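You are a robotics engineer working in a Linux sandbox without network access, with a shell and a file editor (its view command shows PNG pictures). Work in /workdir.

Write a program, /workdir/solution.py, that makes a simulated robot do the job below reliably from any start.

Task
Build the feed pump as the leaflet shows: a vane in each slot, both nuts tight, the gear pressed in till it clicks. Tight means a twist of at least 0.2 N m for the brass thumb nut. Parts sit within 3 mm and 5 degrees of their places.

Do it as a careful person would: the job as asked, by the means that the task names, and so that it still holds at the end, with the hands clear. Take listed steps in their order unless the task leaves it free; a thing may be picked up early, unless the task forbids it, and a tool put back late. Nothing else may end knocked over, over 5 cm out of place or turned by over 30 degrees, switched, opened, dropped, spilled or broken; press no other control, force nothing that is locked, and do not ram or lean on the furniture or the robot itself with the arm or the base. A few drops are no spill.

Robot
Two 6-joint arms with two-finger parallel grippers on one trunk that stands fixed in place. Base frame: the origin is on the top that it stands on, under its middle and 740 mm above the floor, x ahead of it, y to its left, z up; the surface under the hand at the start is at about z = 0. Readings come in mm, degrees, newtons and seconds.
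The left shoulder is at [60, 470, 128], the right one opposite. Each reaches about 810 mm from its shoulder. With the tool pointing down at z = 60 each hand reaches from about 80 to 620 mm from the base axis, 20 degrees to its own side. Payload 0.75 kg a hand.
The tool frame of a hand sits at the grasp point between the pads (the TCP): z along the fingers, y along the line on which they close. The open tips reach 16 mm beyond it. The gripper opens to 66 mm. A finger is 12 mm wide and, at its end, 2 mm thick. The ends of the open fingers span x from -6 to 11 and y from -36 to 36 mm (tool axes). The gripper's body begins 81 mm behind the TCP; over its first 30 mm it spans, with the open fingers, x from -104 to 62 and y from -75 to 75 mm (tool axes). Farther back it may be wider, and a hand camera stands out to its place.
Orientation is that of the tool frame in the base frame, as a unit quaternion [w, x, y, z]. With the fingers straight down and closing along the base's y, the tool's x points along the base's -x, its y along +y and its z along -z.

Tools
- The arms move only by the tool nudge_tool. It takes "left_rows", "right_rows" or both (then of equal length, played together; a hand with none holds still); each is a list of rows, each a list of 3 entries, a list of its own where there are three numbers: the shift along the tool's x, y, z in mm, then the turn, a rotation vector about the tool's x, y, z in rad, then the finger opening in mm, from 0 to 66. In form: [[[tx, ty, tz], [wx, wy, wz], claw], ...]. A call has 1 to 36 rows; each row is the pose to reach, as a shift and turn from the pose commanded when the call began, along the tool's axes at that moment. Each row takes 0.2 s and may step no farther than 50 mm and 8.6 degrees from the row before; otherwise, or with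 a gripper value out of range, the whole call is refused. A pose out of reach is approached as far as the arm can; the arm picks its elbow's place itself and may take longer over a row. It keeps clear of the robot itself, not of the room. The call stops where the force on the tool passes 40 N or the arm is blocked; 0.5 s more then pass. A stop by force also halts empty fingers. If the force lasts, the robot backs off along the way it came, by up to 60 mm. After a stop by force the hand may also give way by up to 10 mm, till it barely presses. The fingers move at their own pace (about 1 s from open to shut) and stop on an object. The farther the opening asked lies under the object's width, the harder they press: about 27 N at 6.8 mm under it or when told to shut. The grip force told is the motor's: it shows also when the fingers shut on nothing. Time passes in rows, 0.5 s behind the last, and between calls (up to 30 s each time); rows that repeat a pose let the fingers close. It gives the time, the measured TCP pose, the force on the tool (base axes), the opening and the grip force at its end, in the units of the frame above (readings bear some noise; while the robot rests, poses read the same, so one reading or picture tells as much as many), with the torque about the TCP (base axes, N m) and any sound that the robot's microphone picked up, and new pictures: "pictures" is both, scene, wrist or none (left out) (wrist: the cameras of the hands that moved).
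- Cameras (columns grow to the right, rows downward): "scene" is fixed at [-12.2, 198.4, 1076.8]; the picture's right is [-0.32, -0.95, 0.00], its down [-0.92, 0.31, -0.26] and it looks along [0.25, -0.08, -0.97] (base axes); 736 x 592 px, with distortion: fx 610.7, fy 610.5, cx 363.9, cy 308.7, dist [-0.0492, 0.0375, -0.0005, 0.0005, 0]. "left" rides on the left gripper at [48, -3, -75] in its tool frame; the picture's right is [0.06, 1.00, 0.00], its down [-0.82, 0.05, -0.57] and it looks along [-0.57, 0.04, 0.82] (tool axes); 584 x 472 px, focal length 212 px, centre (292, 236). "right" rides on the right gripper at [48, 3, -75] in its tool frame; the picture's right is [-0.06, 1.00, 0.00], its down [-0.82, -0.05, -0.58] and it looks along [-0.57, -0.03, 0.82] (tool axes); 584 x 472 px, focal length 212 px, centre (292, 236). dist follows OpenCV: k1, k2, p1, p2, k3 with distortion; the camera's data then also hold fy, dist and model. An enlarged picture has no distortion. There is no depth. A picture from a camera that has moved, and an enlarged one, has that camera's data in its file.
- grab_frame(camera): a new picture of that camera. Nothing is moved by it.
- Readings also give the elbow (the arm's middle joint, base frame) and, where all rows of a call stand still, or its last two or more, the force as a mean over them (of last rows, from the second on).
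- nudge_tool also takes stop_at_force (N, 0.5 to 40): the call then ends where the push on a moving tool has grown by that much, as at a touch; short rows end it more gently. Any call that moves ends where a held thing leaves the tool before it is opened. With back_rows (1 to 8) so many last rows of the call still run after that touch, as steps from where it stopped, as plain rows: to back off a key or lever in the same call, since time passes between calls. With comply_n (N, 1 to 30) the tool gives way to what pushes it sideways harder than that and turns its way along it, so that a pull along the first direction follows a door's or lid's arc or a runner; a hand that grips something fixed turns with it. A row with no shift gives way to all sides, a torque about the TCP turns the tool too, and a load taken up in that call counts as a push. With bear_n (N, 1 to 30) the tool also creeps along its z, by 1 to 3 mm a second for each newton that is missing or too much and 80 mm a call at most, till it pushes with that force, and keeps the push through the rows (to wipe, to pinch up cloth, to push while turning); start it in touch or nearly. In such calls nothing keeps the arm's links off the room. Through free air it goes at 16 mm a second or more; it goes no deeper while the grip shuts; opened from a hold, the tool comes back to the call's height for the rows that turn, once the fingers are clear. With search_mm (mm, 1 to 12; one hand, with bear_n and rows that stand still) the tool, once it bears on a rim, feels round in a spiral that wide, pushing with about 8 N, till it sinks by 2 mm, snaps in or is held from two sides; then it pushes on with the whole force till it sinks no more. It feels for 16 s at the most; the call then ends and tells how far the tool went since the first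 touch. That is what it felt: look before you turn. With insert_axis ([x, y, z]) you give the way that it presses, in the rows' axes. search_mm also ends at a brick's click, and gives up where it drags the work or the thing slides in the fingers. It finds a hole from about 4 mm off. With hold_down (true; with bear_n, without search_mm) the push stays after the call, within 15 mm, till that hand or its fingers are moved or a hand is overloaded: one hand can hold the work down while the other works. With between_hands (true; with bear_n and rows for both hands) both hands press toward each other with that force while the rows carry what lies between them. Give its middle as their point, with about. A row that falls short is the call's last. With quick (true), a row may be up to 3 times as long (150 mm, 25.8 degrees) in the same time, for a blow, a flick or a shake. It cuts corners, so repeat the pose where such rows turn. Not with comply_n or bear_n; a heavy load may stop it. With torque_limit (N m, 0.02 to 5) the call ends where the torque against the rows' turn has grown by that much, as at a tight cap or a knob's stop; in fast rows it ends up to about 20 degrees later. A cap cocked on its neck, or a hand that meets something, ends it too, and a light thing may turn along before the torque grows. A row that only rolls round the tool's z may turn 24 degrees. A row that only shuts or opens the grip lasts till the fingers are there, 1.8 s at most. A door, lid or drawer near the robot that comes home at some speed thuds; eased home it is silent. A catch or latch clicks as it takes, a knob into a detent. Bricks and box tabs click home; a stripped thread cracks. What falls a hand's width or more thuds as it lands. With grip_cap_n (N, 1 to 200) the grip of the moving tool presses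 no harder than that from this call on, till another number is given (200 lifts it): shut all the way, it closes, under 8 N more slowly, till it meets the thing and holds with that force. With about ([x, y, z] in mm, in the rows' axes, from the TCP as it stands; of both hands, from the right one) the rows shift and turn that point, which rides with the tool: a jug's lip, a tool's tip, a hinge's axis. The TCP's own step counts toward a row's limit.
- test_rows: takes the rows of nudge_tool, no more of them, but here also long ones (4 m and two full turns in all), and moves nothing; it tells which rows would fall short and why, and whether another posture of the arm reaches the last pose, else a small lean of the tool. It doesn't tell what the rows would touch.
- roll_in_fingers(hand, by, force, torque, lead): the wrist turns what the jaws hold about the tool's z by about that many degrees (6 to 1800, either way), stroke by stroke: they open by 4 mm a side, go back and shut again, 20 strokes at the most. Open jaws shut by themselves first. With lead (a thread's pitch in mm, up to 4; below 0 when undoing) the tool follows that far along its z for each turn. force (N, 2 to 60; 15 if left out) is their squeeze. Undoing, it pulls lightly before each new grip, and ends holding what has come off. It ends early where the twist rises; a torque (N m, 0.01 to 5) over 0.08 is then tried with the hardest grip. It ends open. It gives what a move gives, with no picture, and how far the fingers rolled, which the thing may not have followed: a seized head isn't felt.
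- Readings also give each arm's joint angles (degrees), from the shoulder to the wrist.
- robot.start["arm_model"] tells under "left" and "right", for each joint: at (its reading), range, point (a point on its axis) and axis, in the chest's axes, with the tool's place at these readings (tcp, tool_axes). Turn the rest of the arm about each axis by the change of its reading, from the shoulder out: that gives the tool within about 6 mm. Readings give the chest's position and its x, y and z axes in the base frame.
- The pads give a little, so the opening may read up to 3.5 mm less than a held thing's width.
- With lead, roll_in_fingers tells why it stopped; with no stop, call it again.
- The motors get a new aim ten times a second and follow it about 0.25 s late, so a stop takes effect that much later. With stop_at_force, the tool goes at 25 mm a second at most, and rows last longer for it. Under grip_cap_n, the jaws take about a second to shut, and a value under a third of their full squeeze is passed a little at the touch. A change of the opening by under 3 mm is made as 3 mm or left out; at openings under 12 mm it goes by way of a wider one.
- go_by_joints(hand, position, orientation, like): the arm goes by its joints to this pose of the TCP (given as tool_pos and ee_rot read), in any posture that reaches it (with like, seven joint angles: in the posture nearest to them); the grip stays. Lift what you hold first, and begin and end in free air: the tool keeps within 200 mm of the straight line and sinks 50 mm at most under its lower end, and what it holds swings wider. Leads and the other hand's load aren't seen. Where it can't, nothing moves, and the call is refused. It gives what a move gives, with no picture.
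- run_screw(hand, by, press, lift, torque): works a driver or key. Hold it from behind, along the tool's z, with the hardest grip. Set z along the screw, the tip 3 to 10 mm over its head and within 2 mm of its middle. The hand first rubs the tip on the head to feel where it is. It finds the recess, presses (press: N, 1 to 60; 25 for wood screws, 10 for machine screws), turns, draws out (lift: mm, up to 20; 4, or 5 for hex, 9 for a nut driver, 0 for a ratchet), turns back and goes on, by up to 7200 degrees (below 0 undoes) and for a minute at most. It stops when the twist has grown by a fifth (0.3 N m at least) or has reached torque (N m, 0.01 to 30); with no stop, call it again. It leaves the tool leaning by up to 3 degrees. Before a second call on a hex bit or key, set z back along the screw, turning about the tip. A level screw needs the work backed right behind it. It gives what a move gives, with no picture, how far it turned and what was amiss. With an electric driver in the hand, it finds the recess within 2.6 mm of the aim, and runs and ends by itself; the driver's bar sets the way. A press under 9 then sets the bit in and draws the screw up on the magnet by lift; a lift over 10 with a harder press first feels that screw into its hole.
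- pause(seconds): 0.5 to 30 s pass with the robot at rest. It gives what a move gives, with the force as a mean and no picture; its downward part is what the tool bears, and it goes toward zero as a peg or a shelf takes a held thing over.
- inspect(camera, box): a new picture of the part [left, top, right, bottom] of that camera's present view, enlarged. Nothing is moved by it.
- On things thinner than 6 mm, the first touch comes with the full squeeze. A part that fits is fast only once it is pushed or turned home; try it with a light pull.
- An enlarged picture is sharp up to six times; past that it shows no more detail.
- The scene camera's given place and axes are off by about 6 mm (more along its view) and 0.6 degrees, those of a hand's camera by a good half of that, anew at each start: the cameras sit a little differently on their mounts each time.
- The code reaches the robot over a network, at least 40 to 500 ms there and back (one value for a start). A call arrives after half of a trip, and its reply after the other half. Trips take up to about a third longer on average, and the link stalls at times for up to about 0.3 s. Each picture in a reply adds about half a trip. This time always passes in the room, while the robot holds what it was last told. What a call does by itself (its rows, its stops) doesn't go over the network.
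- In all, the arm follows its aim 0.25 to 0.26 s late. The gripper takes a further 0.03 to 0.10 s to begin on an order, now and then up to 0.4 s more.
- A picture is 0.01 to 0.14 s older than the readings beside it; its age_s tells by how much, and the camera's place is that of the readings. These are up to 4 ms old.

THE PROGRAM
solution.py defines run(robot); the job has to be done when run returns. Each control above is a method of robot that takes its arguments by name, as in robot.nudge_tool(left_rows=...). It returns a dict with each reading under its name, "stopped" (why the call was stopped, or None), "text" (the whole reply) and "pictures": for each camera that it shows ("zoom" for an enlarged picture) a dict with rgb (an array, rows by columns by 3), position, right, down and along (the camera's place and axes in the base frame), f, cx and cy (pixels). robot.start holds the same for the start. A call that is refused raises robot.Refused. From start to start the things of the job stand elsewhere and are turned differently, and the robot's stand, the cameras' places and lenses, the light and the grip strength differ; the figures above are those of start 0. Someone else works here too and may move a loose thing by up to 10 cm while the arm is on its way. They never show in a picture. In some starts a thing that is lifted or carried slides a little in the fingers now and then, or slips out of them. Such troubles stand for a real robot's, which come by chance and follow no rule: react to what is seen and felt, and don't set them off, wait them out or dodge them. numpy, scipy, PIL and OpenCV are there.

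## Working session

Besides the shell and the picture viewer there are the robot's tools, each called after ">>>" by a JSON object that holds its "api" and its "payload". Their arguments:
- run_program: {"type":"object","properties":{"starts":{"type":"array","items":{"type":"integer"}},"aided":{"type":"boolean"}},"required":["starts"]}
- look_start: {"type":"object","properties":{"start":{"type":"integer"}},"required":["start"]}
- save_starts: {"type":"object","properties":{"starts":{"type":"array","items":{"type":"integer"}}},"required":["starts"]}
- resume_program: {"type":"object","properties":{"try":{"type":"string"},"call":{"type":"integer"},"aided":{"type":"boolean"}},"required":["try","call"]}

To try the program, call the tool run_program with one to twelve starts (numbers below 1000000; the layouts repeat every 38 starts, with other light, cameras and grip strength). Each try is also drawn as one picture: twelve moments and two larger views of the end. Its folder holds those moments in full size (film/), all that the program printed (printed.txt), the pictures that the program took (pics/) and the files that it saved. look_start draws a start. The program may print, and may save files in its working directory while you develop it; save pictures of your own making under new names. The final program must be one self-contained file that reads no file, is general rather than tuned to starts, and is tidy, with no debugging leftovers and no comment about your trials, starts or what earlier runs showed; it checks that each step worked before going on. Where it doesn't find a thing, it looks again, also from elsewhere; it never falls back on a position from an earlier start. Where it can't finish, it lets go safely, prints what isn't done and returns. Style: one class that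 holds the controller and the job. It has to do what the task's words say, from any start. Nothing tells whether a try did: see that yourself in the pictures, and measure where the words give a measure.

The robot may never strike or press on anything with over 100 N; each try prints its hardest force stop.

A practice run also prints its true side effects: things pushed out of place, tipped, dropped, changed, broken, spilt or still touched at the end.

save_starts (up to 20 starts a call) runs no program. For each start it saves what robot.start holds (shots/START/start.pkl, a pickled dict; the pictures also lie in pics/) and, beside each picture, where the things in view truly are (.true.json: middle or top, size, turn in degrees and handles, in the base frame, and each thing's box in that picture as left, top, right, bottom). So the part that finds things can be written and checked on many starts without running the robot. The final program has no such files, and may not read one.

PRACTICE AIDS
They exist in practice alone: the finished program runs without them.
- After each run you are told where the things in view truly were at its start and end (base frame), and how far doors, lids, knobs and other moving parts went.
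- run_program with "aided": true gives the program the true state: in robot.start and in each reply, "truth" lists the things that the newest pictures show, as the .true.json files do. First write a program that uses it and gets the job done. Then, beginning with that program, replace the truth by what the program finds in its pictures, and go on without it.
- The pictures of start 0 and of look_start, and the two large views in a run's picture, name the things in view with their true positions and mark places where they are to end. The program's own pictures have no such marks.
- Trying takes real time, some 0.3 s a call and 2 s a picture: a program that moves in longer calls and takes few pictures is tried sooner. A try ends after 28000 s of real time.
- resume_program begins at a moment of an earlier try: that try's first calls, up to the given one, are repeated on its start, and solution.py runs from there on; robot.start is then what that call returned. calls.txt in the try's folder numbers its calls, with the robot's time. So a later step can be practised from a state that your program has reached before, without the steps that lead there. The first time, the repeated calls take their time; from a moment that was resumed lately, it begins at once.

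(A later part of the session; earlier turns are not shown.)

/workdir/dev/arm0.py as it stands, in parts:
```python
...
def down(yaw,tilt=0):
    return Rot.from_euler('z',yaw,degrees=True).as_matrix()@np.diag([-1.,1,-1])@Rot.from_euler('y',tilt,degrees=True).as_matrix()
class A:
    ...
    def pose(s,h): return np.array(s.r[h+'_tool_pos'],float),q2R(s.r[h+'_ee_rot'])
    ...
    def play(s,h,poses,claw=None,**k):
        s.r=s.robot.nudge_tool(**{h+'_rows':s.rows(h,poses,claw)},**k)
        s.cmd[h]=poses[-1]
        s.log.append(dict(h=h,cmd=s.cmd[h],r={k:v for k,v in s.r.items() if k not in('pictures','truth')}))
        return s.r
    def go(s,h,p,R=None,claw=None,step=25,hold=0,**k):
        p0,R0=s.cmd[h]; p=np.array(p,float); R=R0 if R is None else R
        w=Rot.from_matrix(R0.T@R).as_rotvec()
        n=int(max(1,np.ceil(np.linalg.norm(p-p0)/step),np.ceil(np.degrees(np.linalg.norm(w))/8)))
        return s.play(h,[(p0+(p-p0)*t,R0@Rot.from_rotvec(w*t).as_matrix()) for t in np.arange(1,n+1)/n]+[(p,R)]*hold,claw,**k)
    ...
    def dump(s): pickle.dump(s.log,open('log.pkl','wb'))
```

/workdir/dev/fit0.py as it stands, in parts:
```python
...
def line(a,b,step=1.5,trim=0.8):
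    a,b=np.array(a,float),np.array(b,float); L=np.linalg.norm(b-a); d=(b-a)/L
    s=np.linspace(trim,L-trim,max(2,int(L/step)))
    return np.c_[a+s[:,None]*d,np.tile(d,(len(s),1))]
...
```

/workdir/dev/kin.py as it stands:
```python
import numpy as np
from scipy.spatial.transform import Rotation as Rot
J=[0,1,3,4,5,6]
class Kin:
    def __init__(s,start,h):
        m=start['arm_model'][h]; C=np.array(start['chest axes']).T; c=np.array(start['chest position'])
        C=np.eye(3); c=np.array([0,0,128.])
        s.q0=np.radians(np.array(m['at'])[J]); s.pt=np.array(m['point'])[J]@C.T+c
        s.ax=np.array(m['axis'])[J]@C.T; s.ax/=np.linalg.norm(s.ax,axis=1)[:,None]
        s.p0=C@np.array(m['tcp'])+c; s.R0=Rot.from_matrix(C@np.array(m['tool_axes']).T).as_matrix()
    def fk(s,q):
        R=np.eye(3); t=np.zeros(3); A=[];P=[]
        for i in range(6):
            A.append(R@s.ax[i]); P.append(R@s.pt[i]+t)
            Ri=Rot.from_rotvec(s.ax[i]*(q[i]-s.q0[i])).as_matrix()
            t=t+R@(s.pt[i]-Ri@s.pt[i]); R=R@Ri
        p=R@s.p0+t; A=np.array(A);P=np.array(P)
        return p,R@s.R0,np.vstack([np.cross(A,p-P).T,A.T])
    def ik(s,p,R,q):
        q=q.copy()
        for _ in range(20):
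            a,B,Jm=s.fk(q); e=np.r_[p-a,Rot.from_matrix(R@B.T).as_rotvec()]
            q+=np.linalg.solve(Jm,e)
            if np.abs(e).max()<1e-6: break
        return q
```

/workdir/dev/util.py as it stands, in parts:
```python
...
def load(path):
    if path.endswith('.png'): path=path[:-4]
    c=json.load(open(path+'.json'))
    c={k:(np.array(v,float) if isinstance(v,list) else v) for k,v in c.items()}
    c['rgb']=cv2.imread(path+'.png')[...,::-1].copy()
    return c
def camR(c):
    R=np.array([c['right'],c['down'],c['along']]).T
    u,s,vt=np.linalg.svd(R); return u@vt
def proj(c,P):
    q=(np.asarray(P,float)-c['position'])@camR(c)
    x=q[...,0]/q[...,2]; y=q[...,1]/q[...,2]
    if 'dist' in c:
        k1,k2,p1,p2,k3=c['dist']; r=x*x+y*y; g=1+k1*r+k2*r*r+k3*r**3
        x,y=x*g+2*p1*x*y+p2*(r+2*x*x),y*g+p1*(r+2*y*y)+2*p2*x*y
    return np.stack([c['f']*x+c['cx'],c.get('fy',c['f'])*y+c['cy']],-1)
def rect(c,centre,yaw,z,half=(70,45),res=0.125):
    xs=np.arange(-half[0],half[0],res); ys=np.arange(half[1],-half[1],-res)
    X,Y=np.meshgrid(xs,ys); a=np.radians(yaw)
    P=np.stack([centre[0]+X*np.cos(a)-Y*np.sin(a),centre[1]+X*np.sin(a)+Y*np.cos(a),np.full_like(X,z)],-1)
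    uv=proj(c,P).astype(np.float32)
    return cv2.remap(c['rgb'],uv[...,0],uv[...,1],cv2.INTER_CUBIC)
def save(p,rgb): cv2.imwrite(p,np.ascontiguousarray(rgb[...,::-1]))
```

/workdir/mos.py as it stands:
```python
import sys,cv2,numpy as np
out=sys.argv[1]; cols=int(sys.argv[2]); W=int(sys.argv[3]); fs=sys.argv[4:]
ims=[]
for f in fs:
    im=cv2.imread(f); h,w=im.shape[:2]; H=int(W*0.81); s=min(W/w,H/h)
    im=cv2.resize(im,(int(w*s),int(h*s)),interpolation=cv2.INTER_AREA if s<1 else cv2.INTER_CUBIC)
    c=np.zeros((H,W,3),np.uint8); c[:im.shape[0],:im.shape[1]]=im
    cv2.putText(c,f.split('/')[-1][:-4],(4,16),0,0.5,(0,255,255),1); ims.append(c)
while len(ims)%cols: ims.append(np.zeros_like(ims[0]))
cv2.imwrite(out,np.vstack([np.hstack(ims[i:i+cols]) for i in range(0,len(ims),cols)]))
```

View /tmp/a.png

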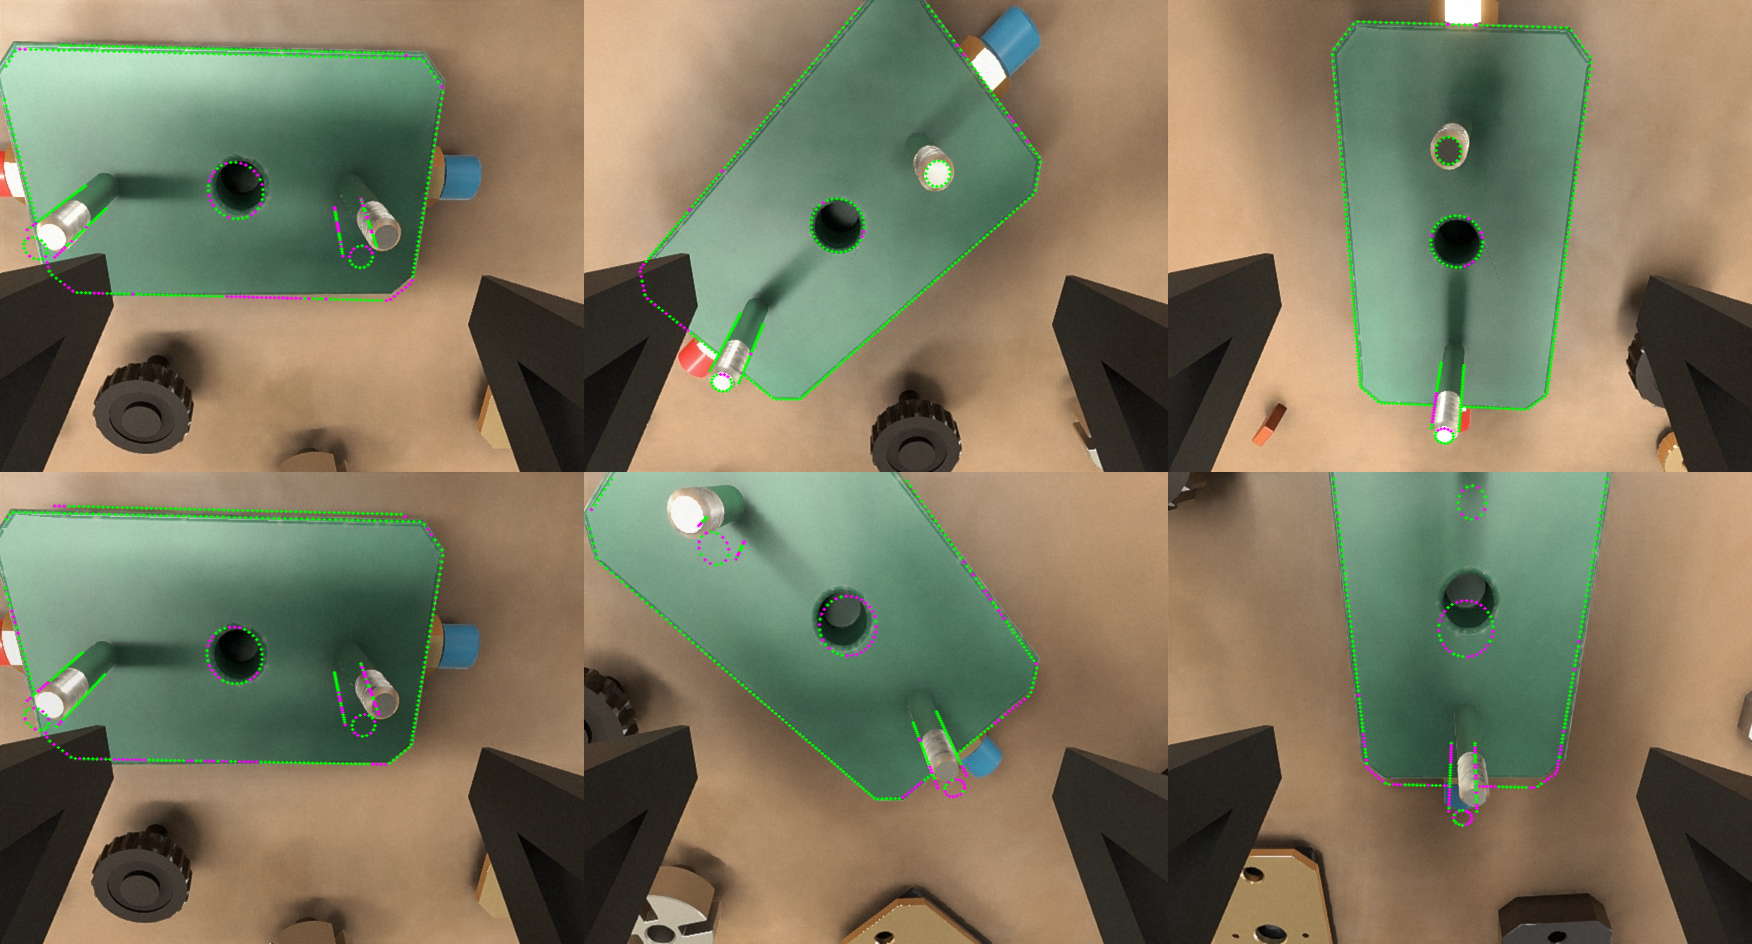

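```bash
cd /workdir; cat > solution.py <<'E'
import sys; sys.path.insert(0,'/workdir/dev')
from arm0 import *
from kin import *
np.set_printoptions(suppress=True,linewidth=200,precision=2)
def run(robot):
    a=A(robot); h='left'; k=Kin(robot.start,h); rng=np.random.default_rng(0)
    a.go('right',[300,-300,250])
    c0=np.array([300,100,130.]); R=down(0); a.go(h,c0,R)
    def qm():
        qr=np.radians(np.array(a.r[h+'_joint angles'])[J]); return k.ik(*a.pose(h),qr)
    D=np.radians([0.25,1.0,0.7,0.1,0.4,0.15])
    for name,hi,lo,N,rep in [('none',0,0,2,1),('a',1.5,.5,12,1),('b',2.5,.5,12,1),('c',2.5,.5,24,1),('d',4,0,24,1),('e',1.6,.6,12,2),('f',2,1,12,1),('g',2.5,1.5,12,1)]:
        E=[];EC=[]
        for i in range(12):
            p=c0+rng.uniform(-2,2,3); q=k.ik(p,R,qm()); poses=[]
            for j,A_ in enumerate(np.linspace(hi,lo,N)):
                poses+=[k.fk(q+D*A_*(-1)**j)[:2]]*rep
            a.play(h,poses+[(p,R)])
            E.append(np.degrees(qm()-q)); EC.append(a.pose(h)[0]-p)
        print(name,'joint mean',np.mean(E,0),'sd',np.std(E,0),'cart',np.mean(EC,0),np.std(EC,0))
        p1=a.pose(h)[0]; a.r=robot.pause(seconds=3); print('   drift',a.pose(h)[0]-p1)
E
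```

```text
(no output)
```

>>> {"api": "run_program", "payload": {"starts": [1]}}

```text
start 1: the program crashed; ended at 65 s after 29 calls; force stops 0; side effects: none; picture: runs/007_start1/film.png
truly, at the start (base frame, mm): feed pump block middle [300.0, 100.0, 41.0], turned -90.0 degrees; bronze wear plate middle [393.0, 257.0, 15.0], turned -91.0 degrees; pump liner middle [248.0, 299.0, 10.0], turned -87.0 degrees; pump rotor middle [437.0, 132.0, 20.0], turned 56.0 degrees; pump vane middle [434.0, -129.0, 10.0], turned -114.0 degrees; pump vane middle [163.0, -78.0, 10.0], turned -10.0 degrees; pump vane middle [215.0, 9.0, 10.0], turned 50.0 degrees; pump vane middle [48.0, 54.0, 10.0], turned -28.0 degrees; pump cover middle [139.0, 159.0, 5.0], turned 141.0 degrees; brass thumb nut middle [408.0, 3.0, 8.0], turned -41.0 degrees; brass thumb nut middle [233.0, -48.0, 8.0], turned -77.0 degrees; drive gear middle [381.0, 64.0, 21.0], turned -170.0 degrees; shaft rack middle [370.0, -100.0, 13.0], turned -90.0 degrees; vane rack middle [290.0, -100.0, 6.0], turned -90.0 degrees; plate rest middle [393.0, 257.0, 6.0], turned -91.0 degrees; leaflet middle [597.0, 129.0, 133.0], turned -86.0 degrees
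truly, at the end (base frame, mm): feed pump block middle [300.0, 100.0, 41.0], turned -90.0 degrees; bronze wear plate middle [393.0, 257.0, 15.0], turned -91.0 degrees; pump liner middle [248.0, 299.0, 10.0], turned -87.0 degrees; pump rotor middle [437.0, 132.0, 20.0], turned 56.0 degrees; pump vane middle [434.0, -129.0, 10.0], turned -114.0 degrees; pump vane middle [163.0, -78.0, 10.0], turned -10.0 degrees; pump vane middle [215.0, 9.0, 10.0], turned 50.0 degrees; pump vane middle [48.0, 54.0, 10.0], turned -28.0 degrees; pump cover middle [139.0, 159.0, 5.0], turned 141.0 degrees; brass thumb nut middle [408.0, 3.0, 8.0], turned -41.0 degrees; brass thumb nut middle [233.0, -48.0, 8.0], turned -77.0 degrees; drive gear middle [381.0, 64.0, 21.0], turned -170.0 degrees; plate rest middle [393.0, 257.0, 6.0], turned -91.0 degrees; vane rack middle [290.0, -100.0, 6.0], turned -90.0 degrees; shaft rack middle [370.0, -100.0, 13.0], turned -90.0 degrees; leaflet middle [597.0, 129.0, 133.0], turned -86.0 degrees
none joint mean [-0.07  0.1  -0.29  0.08  0.54  0.07] sd [0.1  0.31 0.31 0.02 0.19 0.1 ] cart [-0.06  0.6   0.73] [1.12 0.89 1.4 ]
   drift [ 0.1 -0.1 -0.3]
a joint mean [ 0.05  0.68 -0.21 -0.1   0.21  0.06] sd [0.08 0.26 0.18 0.06 0.12 0.15] cart [ 0.08 -0.23 -4.2 ] [0.53 0.6  2.31]
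   drift [-0.2  0.2  0. ]
Traceback (most recent call last):
  File "solution.py", line 18, in run
    a.play(h,poses+[(p,R)])
    ~~~~~~^^^^^^^^^^^^^^^^^
  File "/workdir/dev/arm0.py", line 17, in play
    s.r=s.robot.nudge_tool(**{h+'_rows':s.rows(h,poses,claw)},**k)
        ~~~~~~~~~~~~~~~~~~^^^^^^^^^^^^^^^^^^^^^^^^^^^^^^^^^^^^^^^^
Refused: row 2 steps farther than a row can; nothing moved
```

```bash
cd /workdir; cat > solution.py <<'E'
import sys; sys.path.insert(0,'/workdir/dev')
from arm0 import *
from kin import *
np.set_printoptions(suppress=True,linewidth=200,precision=2)
def run(robot):
    a=A(robot); h='left'; k=Kin(robot.start,h); rng=np.random.default_rng(0)
    a.go('right',[300,-300,250])
    c0=np.array([300,100,130.]); R=down(0); a.go(h,c0,R)
    q=k.ik(*a.pose(h),np.radians(np.array(a.r[h+'_joint angles'])[J]))
    bias=np.radians([0,.45,-.15,0,.2,.1])
    a.play(h,[k.fk(q-bias)[:2]]*3)
    out=open('out.txt','w')
    for j,amps in [(0,[.3,.4,.5,.6,.8,1.]),(2,[.8,1,1.2,1.4,1.7,2.]),(3,[.2,.35,.5,.7,1.]),(4,[.4,.6,.8,1.,1.3]),(1,[.8,1.1,1.4,1.7,2.])]:
        for A_ in amps:
            res=[];oth=[]
            for s in(1,1,-1,-1):
                p0=a.pose(h)[0]; d=np.zeros(6); d[j]=np.radians(A_*s)
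                a.play(h,[k.fk(q-bias+d)[:2],k.fk(q-bias)[:2]])
                dp=a.pose(h)[0]-p0; v=k.fk(q)[2][:3,j]; dq=v@dp/(v@v)
                res.append(dq*np.linalg.norm(v)); oth.append(np.linalg.norm(dp-v*dq)); q[j]+=dq
            print(j,A_,'mm',np.array(res),'other',np.array(oth),file=out)
        q=k.ik(*a.pose(h),q); a.play(h,[k.fk(q-bias)[:2]]*2)
    out.close()
E
```

```text
(no output)
```

>>> {"api": "run_program", "payload": {"starts": [1,39]}}

```text
start 1: the program ran to its end; ended at 120 s after 116 calls; force stops 0; side effects: none; picture: runs/008_start1/film.png
truly, at the start (base frame, mm): feed pump block middle [300.0, 100.0, 41.0], turned -90.0 degrees; bronze wear plate middle [393.0, 257.0, 15.0], turned -91.0 degrees; pump liner middle [248.0, 299.0, 10.0], turned -87.0 degrees; pump rotor middle [437.0, 132.0, 20.0], turned 56.0 degrees; pump vane middle [434.0, -129.0, 10.0], turned -114.0 degrees; pump vane middle [163.0, -78.0, 10.0], turned -10.0 degrees; pump vane middle [215.0, 9.0, 10.0], turned 50.0 degrees; pump vane middle [48.0, 54.0, 10.0], turned -28.0 degrees; pump cover middle [139.0, 159.0, 5.0], turned 141.0 degrees; brass thumb nut middle [408.0, 3.0, 8.0], turned -41.0 degrees; brass thumb nut middle [233.0, -48.0, 8.0], turned -77.0 degrees; drive gear middle [381.0, 64.0, 21.0], turned -170.0 degrees; shaft rack middle [370.0, -100.0, 13.0], turned -90.0 degrees; vane rack middle [290.0, -100.0, 6.0], turned -90.0 degrees; plate rest middle [393.0, 257.0, 6.0], turned -91.0 degrees; leaflet middle [597.0, 129.0, 133.0], turned -86.0 degrees
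truly, at the end (base frame, mm): feed pump block middle [300.0, 100.0, 41.0], turned -90.0 degrees; bronze wear plate middle [393.0, 257.0, 15.0], turned -91.0 degrees; pump liner middle [248.0, 299.0, 10.0], turned -87.0 degrees; pump rotor middle [437.0, 132.0, 20.0], turned 56.0 degrees; pump vane middle [434.0, -129.0, 10.0], turned -114.0 degrees; pump vane middle [163.0, -78.0, 10.0], turned -10.0 degrees; pump vane middle [215.0, 9.0, 10.0], turned 50.0 degrees; pump vane middle [48.0, 54.0, 10.0], turned -28.0 degrees; pump cover middle [139.0, 159.0, 5.0], turned 141.0 degrees; brass thumb nut middle [408.0, 3.0, 8.0], turned -41.0 degrees; brass thumb nut middle [233.0, -48.0, 8.0], turned -77.0 degrees; drive gear middle [381.0, 64.0, 21.0], turned -170.0 degrees; plate rest middle [393.0, 257.0, 6.0], turned -91.0 degrees; vane rack middle [290.0, -100.0, 6.0], turned -90.0 degrees; shaft rack middle [370.0, -100.0, 13.0], turned -90.0 degrees; leaflet middle [597.0, 129.0, 133.0], turned -86.0 degrees

start 39: the program ran to its end; ended at 134 s after 116 calls; force stops 0; side effects: none; picture: runs/008_start39/film.png
truly, at the start (base frame, mm): feed pump block middle [300.0, 100.0, 41.0], turned -90.0 degrees; bronze wear plate middle [393.0, 257.0, 15.0], turned -91.0 degrees; pump liner middle [248.0, 299.0, 10.0], turned -87.0 degrees; pump rotor middle [437.0, 132.0, 20.0], turned 56.0 degrees; pump vane middle [434.0, -129.0, 10.0], turned -114.0 degrees; pump vane middle [163.0, -78.0, 10.0], turned -10.0 degrees; pump vane middle [215.0, 9.0, 10.0], turned 50.0 degrees; pump vane middle [48.0, 54.0, 10.0], turned -28.0 degrees; pump cover middle [139.0, 159.0, 5.0], turned 141.0 degrees; brass thumb nut middle [408.0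, 3.0, 8.0], turned -41.0 degrees; brass thumb nut middle [233.0, -48.0, 8.0], turned -77.0 degrees; drive gear middle [381.0, 64.0, 21.0], turned -170.0 degrees; shaft rack middle [370.0, -100.0, 13.0], turned -90.0 degrees; plate rest middle [393.0, 257.0, 6.0], turned -91.0 degrees; vane rack middle [290.0, -100.0, 6.0], turned -90.0 degrees; leaflet middle [597.0, 129.0, 133.0], turned -86.0 degrees
truly, at the end (base frame, mm): feed pump block middle [300.0, 100.0, 41.0], turned -90.0 degrees; bronze wear plate middle [393.0, 257.0, 15.0], turned -91.0 degrees; pump liner middle [248.0, 299.0, 10.0], turned -87.0 degrees; pump rotor middle [437.0, 132.0, 20.0], turned 56.0 degrees; pump vane middle [434.0, -129.0, 10.0], turned -114.0 degrees; pump vane middle [163.0, -78.0, 10.0], turned -10.0 degrees; pump vane middle [215.0, 9.0, 10.0], turned 50.0 degrees; pump vane middle [48.0, 54.0, 10.0], turned -28.0 degrees; pump cover middle [139.0, 159.0, 5.0], turned 141.0 degrees; brass thumb nut middle [408.0, 3.0, 8.0], turned -41.0 degrees; brass thumb nut middle [233.0, -48.0, 8.0], turned -77.0 degrees; drive gear middle [381.0, 64.0, 21.0], turned -170.0 degrees; plate rest middle [393.0, 257.0, 6.0], turned -91.0 degrees; shaft rack middle [370.0, -100.0, 13.0], turned -90.0 degrees; vane rack middle [290.0, -100.0, 6.0], turned -90.0 degrees; leaflet middle [597.0, 129.0, 133.0], turned -86.0 degrees
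```

```bash
cd /workdir; paste $(ls -d runs/*|tail -2|sed 's/$/\/out.txt/') | expand -t 70
```

```text
0 0.3 mm [ 0.53 -0.05 -0.5  -0.39] other [0.15 0.08 0.11 0.17]        0 0.3 mm [-0.14 -0.03 -1.05 -0.91] other [0.1  0.14 0.18 0.11]
0 0.4 mm [ 0.5   0.36 -1.17 -1.08] other [0.03 0.1  0.2  0.36]        0 0.4 mm [-0.11 -0.08 -1.41 -0.97] other [0.19 0.11 0.54 0.44]
0 0.5 mm [ 0.53  0.75 -1.19 -0.97] other [0.15 0.13 0.54 0.26]        0 0.5 mm [ 0.03  0.25 -1.33 -1.53] other [0.3  0.28 0.54 0.31]
0 0.6 mm [ 1.22  1.64 -1.08 -1.03] other [0.3  0.32 0.3  0.12]        0 0.6 mm [ 0.86  0.8  -2.58 -1.25] other [0.48 0.12 0.06 0.33]
0 0.8 mm [ 0.81  1.83 -0.53 -1.3 ] other [0.41 0.31 0.1  0.1 ]        0 0.8 mm [ 1.75  1.83 -1.8  -1.5 ] other [0.15 0.28 0.01 0.12]
0 1.0 mm [ 2.06  1.03 -1.99 -2.02] other [0.52 0.07 0.17 0.1 ]        0 1.0 mm [ 1.3   0.83 -2.   -0.97] other [0.11 0.23 0.31 0.18]
2 0.8 mm [ 0.63  1.17 -0.26 -1.  ] other [0.4  0.56 0.15 0.06]        2 0.8 mm [ 2.54  2.08 -0.32 -0.7 ] other [0.83 0.2  0.2  0.64]
2 1 mm [ 0.61  1.13 -1.02 -0.71] other [0.21 0.17 0.24 0.05]          2 1 mm [ 0.48  2.67 -2.13 -0.5 ] other [0.16 0.5  0.25 0.28]
2 1.2 mm [ 2.97  1.99 -2.4  -1.02] other [0.33 0.05 0.22 0.23]        2 1.2 mm [ 2.47  1.79 -3.87 -3.16] other [0.17 0.37 0.29 0.33]
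2 1.4 mm [ 4.59  1.54 -2.66 -3.26] other [0.13 0.04 0.11 0.32]        2 1.4 mm [ 2.38  1.12 -3.64 -2.3 ] other [0.26 0.08 0.2  0.15]
2 1.7 mm [ 4.81  2.99 -1.6  -4.1 ] other [0.27 0.25 0.16 0.43]        2 1.7 mm [ 3.01  0.85 -3.92 -4.64] other [0.21 0.18 0.23 0.68]
2 2.0 mm [ 1.88  3.13 -5.62 -4.16] other [0.6  0.45 0.33 0.36]        2 2.0 mm [ 0.99  4.37 -2.99 -3.5 ] other [0.1  0.29 0.31 0.87]
3 0.2 mm [ 0.   -0.03 -0.03 -0.06] other [0.   0.14 0.24 0.29]        3 0.2 mm [0.14 0.11 0.06 0.06] other [0.1  0.26 0.13 0.13]
3 0.35 mm [ 0.   -0.08  0.   -0.11] other [0.1  0.06 0.   0.36]       3 0.35 mm [ 0.14 -0.03  0.06 -0.03] other [0.2  0.24 0.13 0.24]
3 0.5 mm [ 0.    0.06 -0.72 -0.03] other [0.   0.08 0.36 0.71]        3 0.5 mm [ 0.86  0.5  -0.05 -0.06] other [0.31 0.02 0.65 0.44]
3 0.7 mm [ 1.    0.3  -0.19 -0.61] other [0.36 1.   0.15 0.56]        3 0.7 mm [ 0.62  0.89 -0.56 -0.39] other [0.56 0.38 0.46 0.22]
3 1.0 mm [ 0.28 -0.06 -0.72 -1.08] other [0.32 0.34 0.1  0.19]        3 1.0 mm [ 0.44  0.36 -0.72 -1.33] other [0.06 0.   0.01 0.18]
4 0.4 mm [-0.14 -0.22  0.   -0.05] other [0.03 0.03 0.   0.08]        4 0.4 mm [ 0.19  0.08 -0.08 -0.14] other [0.25 0.43 0.06 0.1 ]
4 0.6 mm [-0.14  0.5  -0.5  -0.58] other [0.03 0.03 0.11 0.02]        4 0.6 mm [ 0.25  0.16 -0.6  -0.06] other [0.17 0.15 0.53 0.13]
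4 0.8 mm [ 0.44  0.47 -1.47 -0.47] other [0.11 0.19 0.24 0.17]        4 0.8 mm [-0.11 -0.34 -2.33 -1.09] other [0.19 0.16 0.2  0.44]
4 1.0 mm [ 0.58  0.69 -0.58 -1.14] other [0.1  0.17 0.1  0.13]        4 1.0 mm [ 1.02 -0.54 -2.99 -2.31] other [0.71 0.37 0.17 0.08]
4 1.3 mm [-0.36  1.61 -1.33 -1.91] other [0.1  0.1  0.25 0.22]        4 1.3 mm [ 0.57  0.57 -3.09 -1.36] other [0.2  0.2  0.15 0.32]
1 0.8 mm [ 0.   0.  -0.1  0. ] other [0.14 0.   0.1  0.14]            1 0.8 mm [-0.19  0.21  0.    0.  ] other [0.61 0.82 0.2  0.22]
1 1.1 mm [ 0.3  0.1 -0.1 -0.2] other [0.01 0.23 0.1  0.  ]            1 1.1 mm [ 0.09 -0.11 -0.19 -0.2 ] other [0.36 0.7  0.42 0.43]
1 1.4 mm [ 0.4   0.41 -0.1  -0.1 ] other [0.13 0.31 0.   0.  ]        1 1.4 mm [ 1.89  0.51 -0.09 -0.09] other [0.65 0.79 0.73 0.54]
1 1.7 mm [ 1.9  2.4 -0.1 -0. ] other [0.26 0.14 0.   0.14]            1 1.7 mm [ 1.29  1.5  -0.1  -0.2 ] other [0.42 0.33 0.45 0.57]
1 2.0 mm [ 2.   2.9  0.  -0.2] other [0.55 0.21 0.1  0.36]            1 2.0 mm [ 1.5  3.3 -1.9 -0.4] other [1.17 0.38 0.01 0.54]
```

```bash
cd /workdir; cat > solution.py <<'E'
import sys; sys.path.insert(0,'/workdir/dev')
from arm0 import *
from util import *
def run(robot):
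    a=A(robot); h='left'
    a.go('right',[300,-300,250])
    T={t['name']:t for t in robot.start['truth']}
    for n,cen,w in [('pump rotor',None,30),('drive gear',None,28),('pump liner',None,65),('bronze wear plate',None,65),('pump cover',None,65),('brass thumb nut',[233,-48,8],24),('pump vane',[215,9,10],22)]:
        cen=np.array(cen or T[n]['centre'],float); top=T[n]['foot_top_z'][1]
        for off,yaw in((48,0),(0,0)):
            p=np.r_[cen[:2]+[off-4,-12],top+45]
            a.go(h,np.r_[a.cmd[h][0][:2],140]) if off else None
            a.go(h,np.r_[p[:2],140],down(yaw)) if off else None
            r=a.go(h,p,down(yaw),hold=2,pictures='wrist'); c=r['pictures'][h]
            c=dict(c); Rc=camR(c); Rc=Rot.from_rotvec(np.radians([3.8,2.4,-2.3])).as_matrix()@Rc
            c['right'],c['down'],c['along']=Rc.T; c['position']=c['position']+[10,3,-4]
            uv=proj(c,np.r_[cen[:2],top]); s=w*1.25*212/120
            b=[uv[0]-s,uv[1]-s*.81,uv[0]+s,uv[1]+s*.81]
            robot.inspect(camera=h,box=[int(max(0,x)) for x in b])
E
```

```text
(no output)
```

>>> {"api": "run_program", "payload": {"starts": [1], "aided": true}}

```text
start 1: the program ran to its end; ended at 52 s after 43 calls; force stops 0; side effects: none; picture: runs/009_start1/film.png
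truly, at the start (base frame, mm): feed pump block middle [300.0, 100.0, 41.0], turned -90.0 degrees; bronze wear plate middle [393.0, 257.0, 15.0], turned -91.0 degrees; pump liner middle [248.0, 299.0, 10.0], turned -87.0 degrees; pump rotor middle [437.0, 132.0, 20.0], turned 56.0 degrees; pump vane middle [434.0, -129.0, 10.0], turned -114.0 degrees; pump vane middle [163.0, -78.0, 10.0], turned -10.0 degrees; pump vane middle [215.0, 9.0, 10.0], turned 50.0 degrees; pump vane middle [48.0, 54.0, 10.0], turned -28.0 degrees; pump cover middle [139.0, 159.0, 5.0], turned 141.0 degrees; brass thumb nut middle [408.0, 3.0, 8.0], turned -41.0 degrees; brass thumb nut middle [233.0, -48.0, 8.0], turned -77.0 degrees; drive gear middle [381.0, 64.0, 21.0], turned -170.0 degrees; shaft rack middle [370.0, -100.0, 13.0], turned -90.0 degrees; vane rack middle [290.0, -100.0, 6.0], turned -90.0 degrees; plate rest middle [393.0, 257.0, 6.0], turned -91.0 degrees; leaflet middle [597.0, 129.0, 133.0], turned -86.0 degrees
truly, at the end (base frame, mm): feed pump block middle [300.0, 100.0, 41.0], turned -90.0 degrees; bronze wear plate middle [393.0, 257.0, 15.0], turned -91.0 degrees; pump liner middle [248.0, 299.0, 10.0], turned -87.0 degrees; pump rotor middle [437.0, 132.0, 20.0], turned 56.0 degrees; pump vane middle [434.0, -129.0, 10.0], turned -114.0 degrees; pump vane middle [163.0, -78.0, 10.0], turned -10.0 degrees; pump vane middle [215.0, 9.0, 10.0], turned 50.0 degrees; pump vane middle [48.0, 54.0, 10.0], turned -28.0 degrees; pump cover middle [139.0, 159.0, 5.0], turned 141.0 degrees; brass thumb nut middle [408.0, 3.0, 8.0], turned -41.0 degrees; brass thumb nut middle [233.0, -48.0, 8.0], turned -77.0 degrees; drive gear middle [381.0, 64.0, 21.0],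 turned -170.0 degrees; vane rack middle [290.0, -100.0, 6.0], turned -90.0 degrees; shaft rack middle [370.0, -100.0, 13.0], turned -90.0 degrees; plate rest middle [393.0, 257.0, 6.0], turned -91.0 degrees; scrap tray middle [275.0, -515.0, 13.0], turned -90.0 degrees
```

```bash
cd /workdir; d=$(ls -d runs/*|tail -1); ls $d/pics/*zoom.png | tr '\n' ' '; python3 mos.py /tmp/a.png 4 480 $(ls $d/pics/*zoom.png)
```

```text
runs/009_start1/pics/006_zoom.png runs/009_start1/pics/008_zoom.png runs/009_start1/pics/013_zoom.png runs/009_start1/pics/015_zoom.png runs/009_start1/pics/020_zoom.png runs/009_start1/pics/022_zoom.png runs/009_start1/pics/027_zoom.png runs/009_start1/pics/029_zoom.png runs/009_start1/pics/034_zoom.png runs/009_start1/pics/036_zoom.png runs/009_start1/pics/041_zoom.png runs/009_start1/pics/043_zoom.png runs/009_start1/pics/048_zoom.png runs/009_start1/pics/050_zoom.png 
```

View /tmp/a.png

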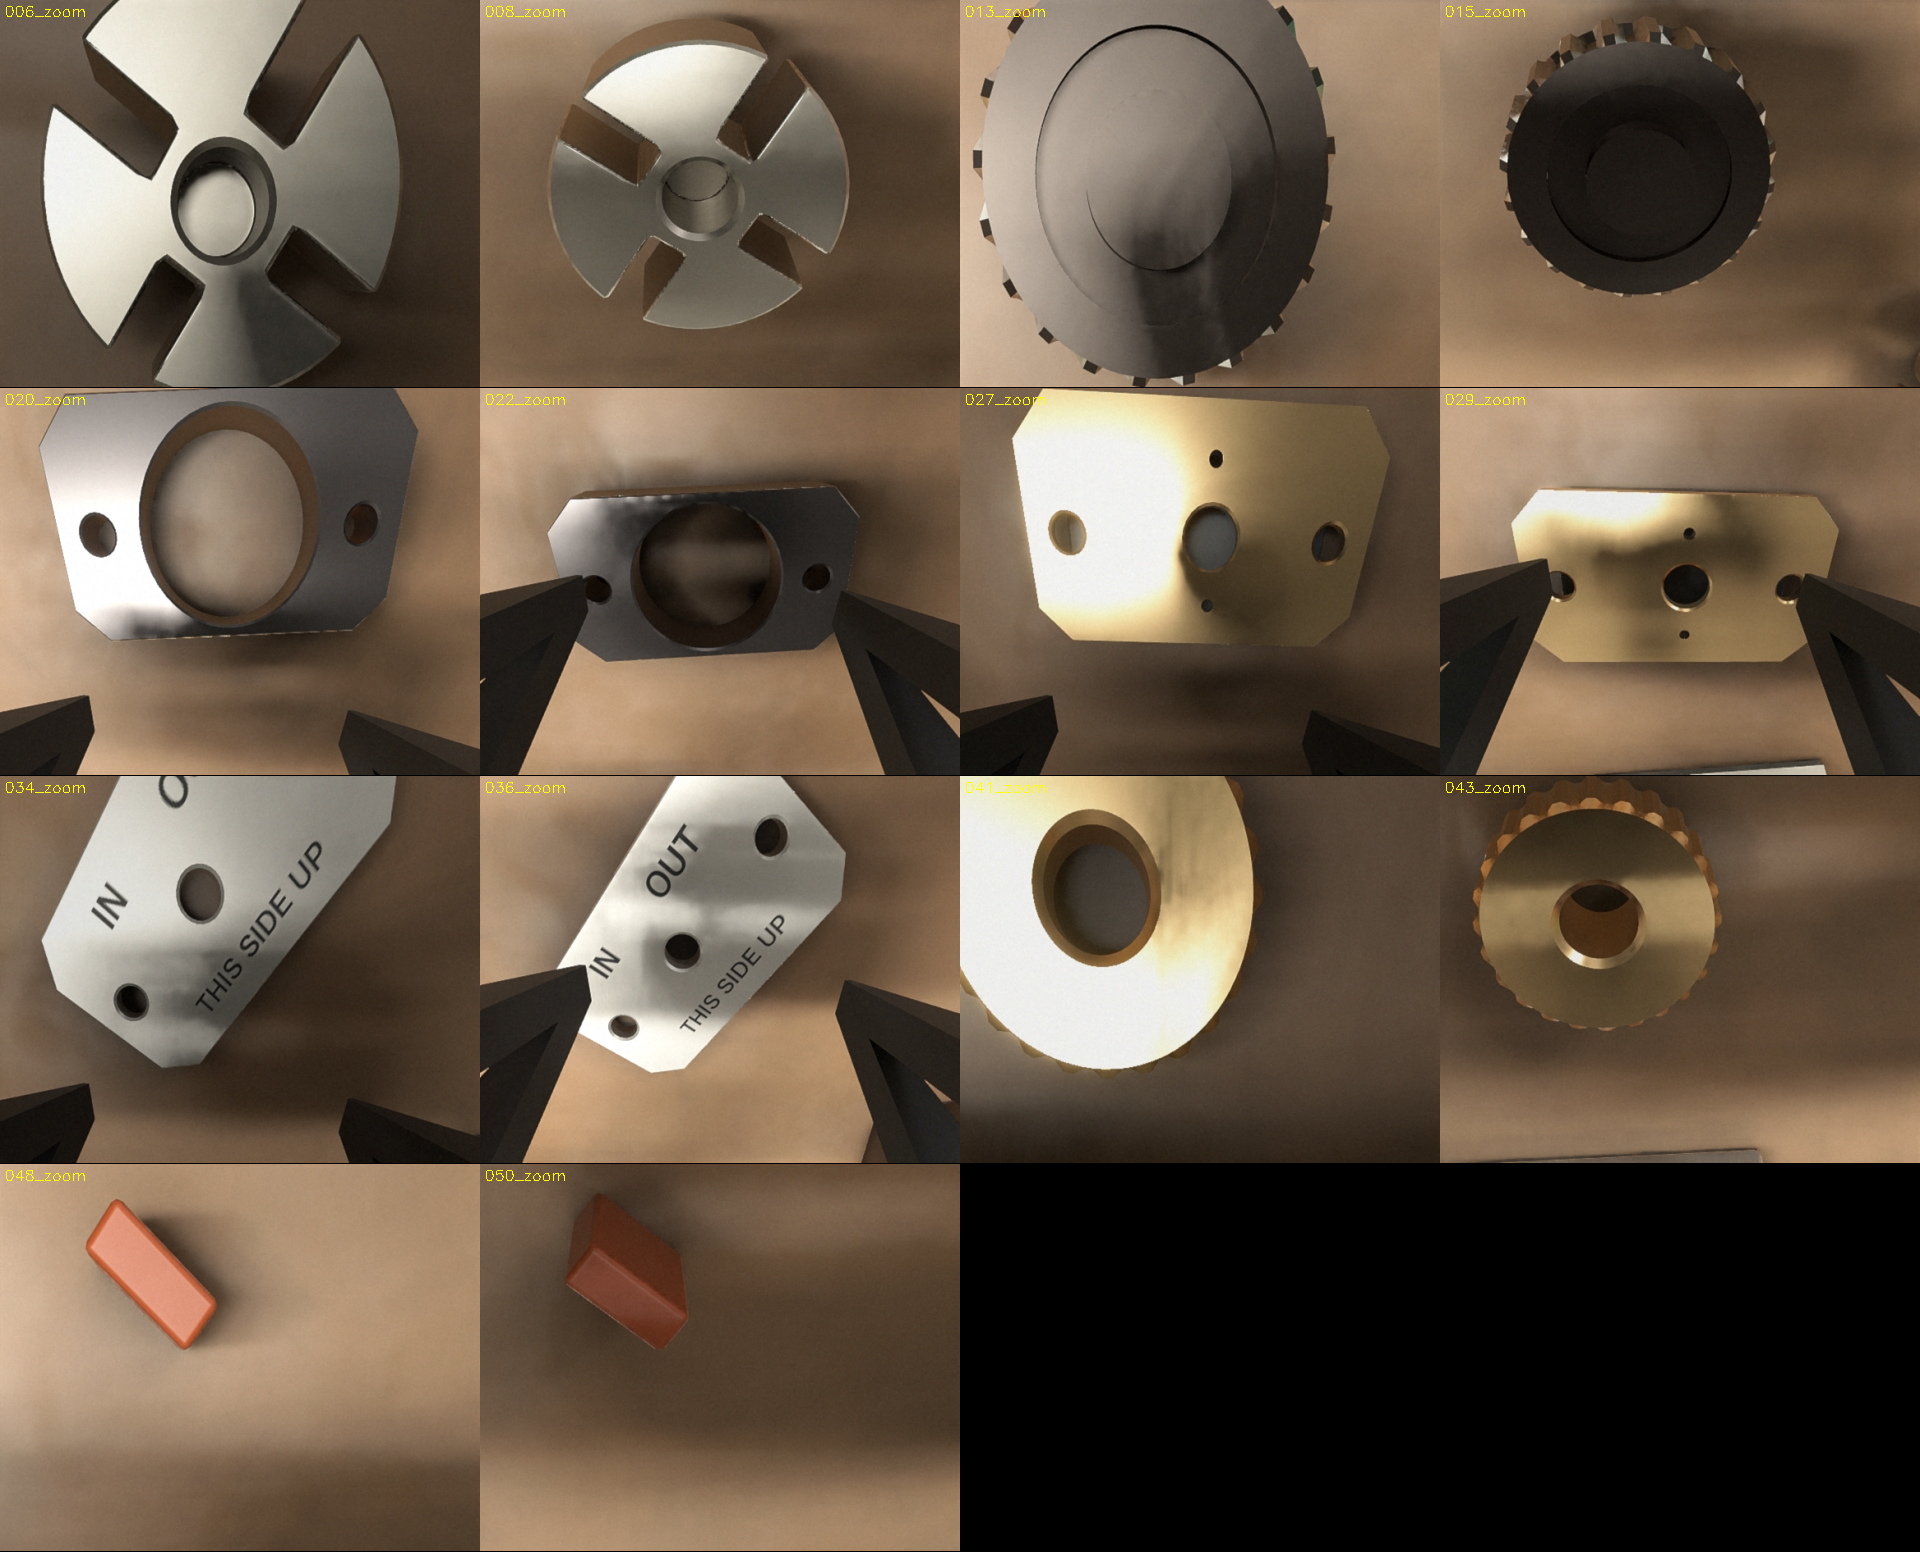

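```bash
cd /workdir; cat > /tmp/m.py <<'E'
import sys,glob,time; sys.path.insert(0,'/workdir/dev')
from util import *; from fit0 import *
np.set_printoptions(suppress=True,linewidth=200,precision=2)
def polar(c,cen,z,rmax):
    a=np.radians(np.arange(0,360,1.)); r=np.arange(0,rmax,0.05)
    P=np.stack([cen[0]+r[None]*np.cos(a)[:,None],cen[1]+r[None]*np.sin(a)[:,None],np.full((360,len(r)),z)],-1)
    uv=(proj(c,P)-0.5).astype(np.float32); return cv2.remap(c['rgb'],uv[...,0],uv[...,1],cv2.INTER_CUBIC)
def fixed(f):
    c=load(f); Rc=Rot.from_rotvec(np.radians([3.8,2.4,-2.3])).as_matrix()@camR(c)
    c['right'],c['down'],c['along']=Rc.T; c['position']=c['position']+[10,3,-4]; return c
def hit(c,uv,z):
    d=camR(c)@[(uv[0]-c['cx'])/c['f'],(uv[1]-c['cy'])/c['f'],1]; return c['position']+d*(z-c['position'][2])/d[2]
d='/workdir/runs/009_start1/pics/'; out=[]
for f,uv,z,yaw in [('006',(272,245),39,56),('008',(268,240),39,56),('015',(240,205),41,0),('043',(144,175),15,0),('048',(184,134),19,50)]:
    c=fixed(d+f+'_zoom'); cen=hit(c,uv,z); print(cen)
    im=rect(c,cen,yaw,z,(24,24),0.08)
    for x in np.arange(-20,21,5): 
        k=int(300+x/0.08); cv2.line(im,(k,0),(k,600),(0,255,255) if x==0 else (0,120,120),1); cv2.line(im,(0,k),(600,k),(0,255,255) if x==0 else (0,120,120),1)
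    out.append(im)
c=load('/workdir/runs/004_start1/pics/009_zoom'); cen=hit(c,(358,281),39); im=rect(c,cen,56,39,(24,24),0.08); out.append(im)
save('/tmp/a.png',np.vstack([np.hstack(out[:3]),np.hstack(out[3:])]))
E
python3 /tmp/m.py
```

```text
[437.59 129.92  39.  ]
[437.1 129.   39. ]
[377.57  58.44  41.  ]
[226.39 -61.1   15.  ]
[208.43   0.65  19.  ]
```

View /tmp/a.png

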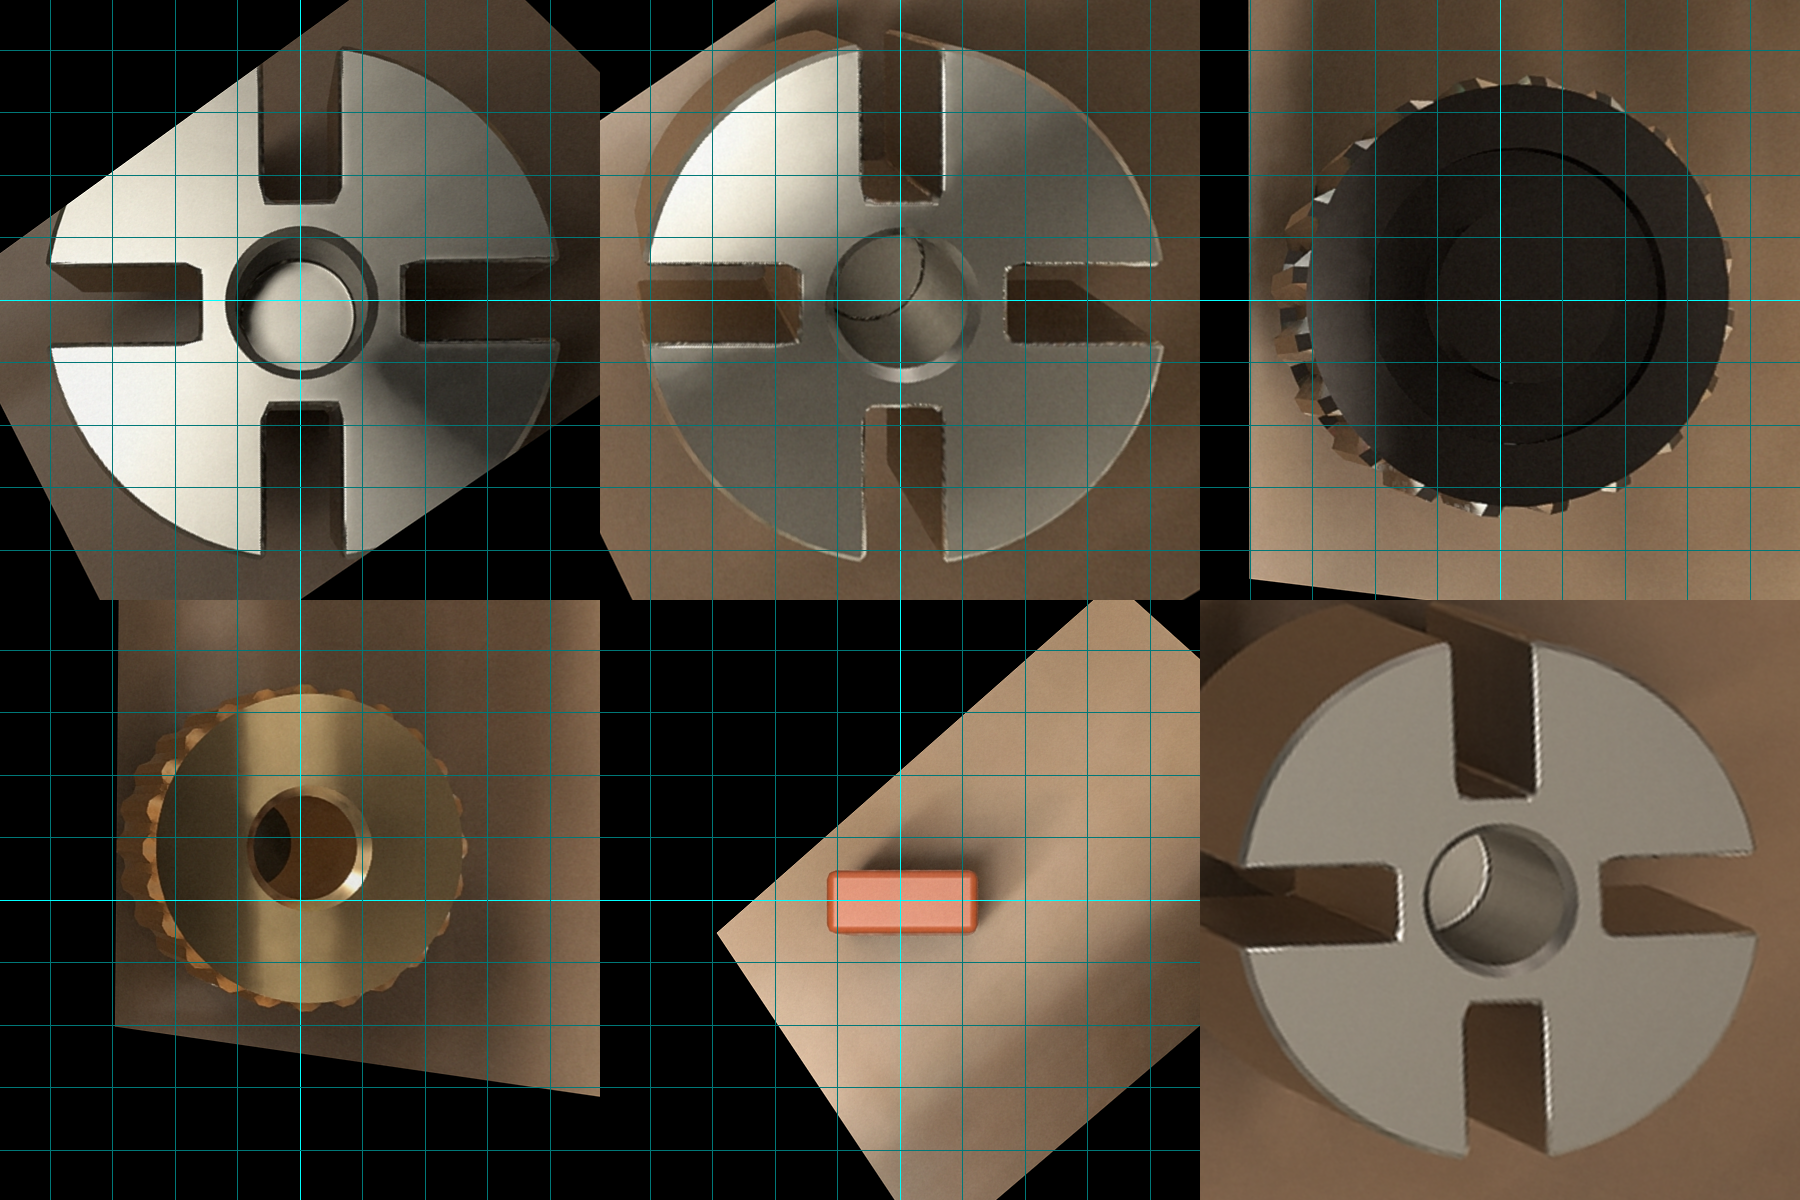

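```bash
cd /workdir; cat > solution.py <<'E'
import sys; sys.path.insert(0,'/workdir/dev')
from arm0 import *
from util import *
def run(robot):
    a=A(robot); rng=np.random.default_rng(1); data=[]
    def keep(tag,h,r,cam): data.append(dict(tag=tag,h=h,r={k:v for k,v in a.r.items() if k not in('pictures','truth')},pic=r['pictures'][cam]))
    a.go('right',[300,-330,230])
    for h,s in(('left',1),('right',-1)):
        a.go(h,[220,s*150,200],down(0))
        for w in(66,40,20,8):
            a.go(h,a.cmd[h][0],claw=w,hold=4)
            keep('finger',h,robot.inspect(camera=h,box=[172,130,412,324]),'zoom')
        for i in range(22):
            while 1:
                p=np.array([rng.uniform(150,420),s*rng.uniform(-60,380) if s>0 else rng.uniform(-250,60),rng.uniform(115,190)])
                if 230<np.hypot(p[0]-60,p[1]-s*470)<540: break
            r=a.go(h,p,down(rng.uniform(-110,70)*s,rng.choice([0,0,0,-15,15])),claw=66,hold=2,pictures='wrist',step=35); keep('pose',h,r,h)
        a.go(h,[300,s*400,230],down(0))
    pickle.dump(dict(start=robot.start,data=data),open('data.pkl','wb'))
E
```

```text
(no output)
```

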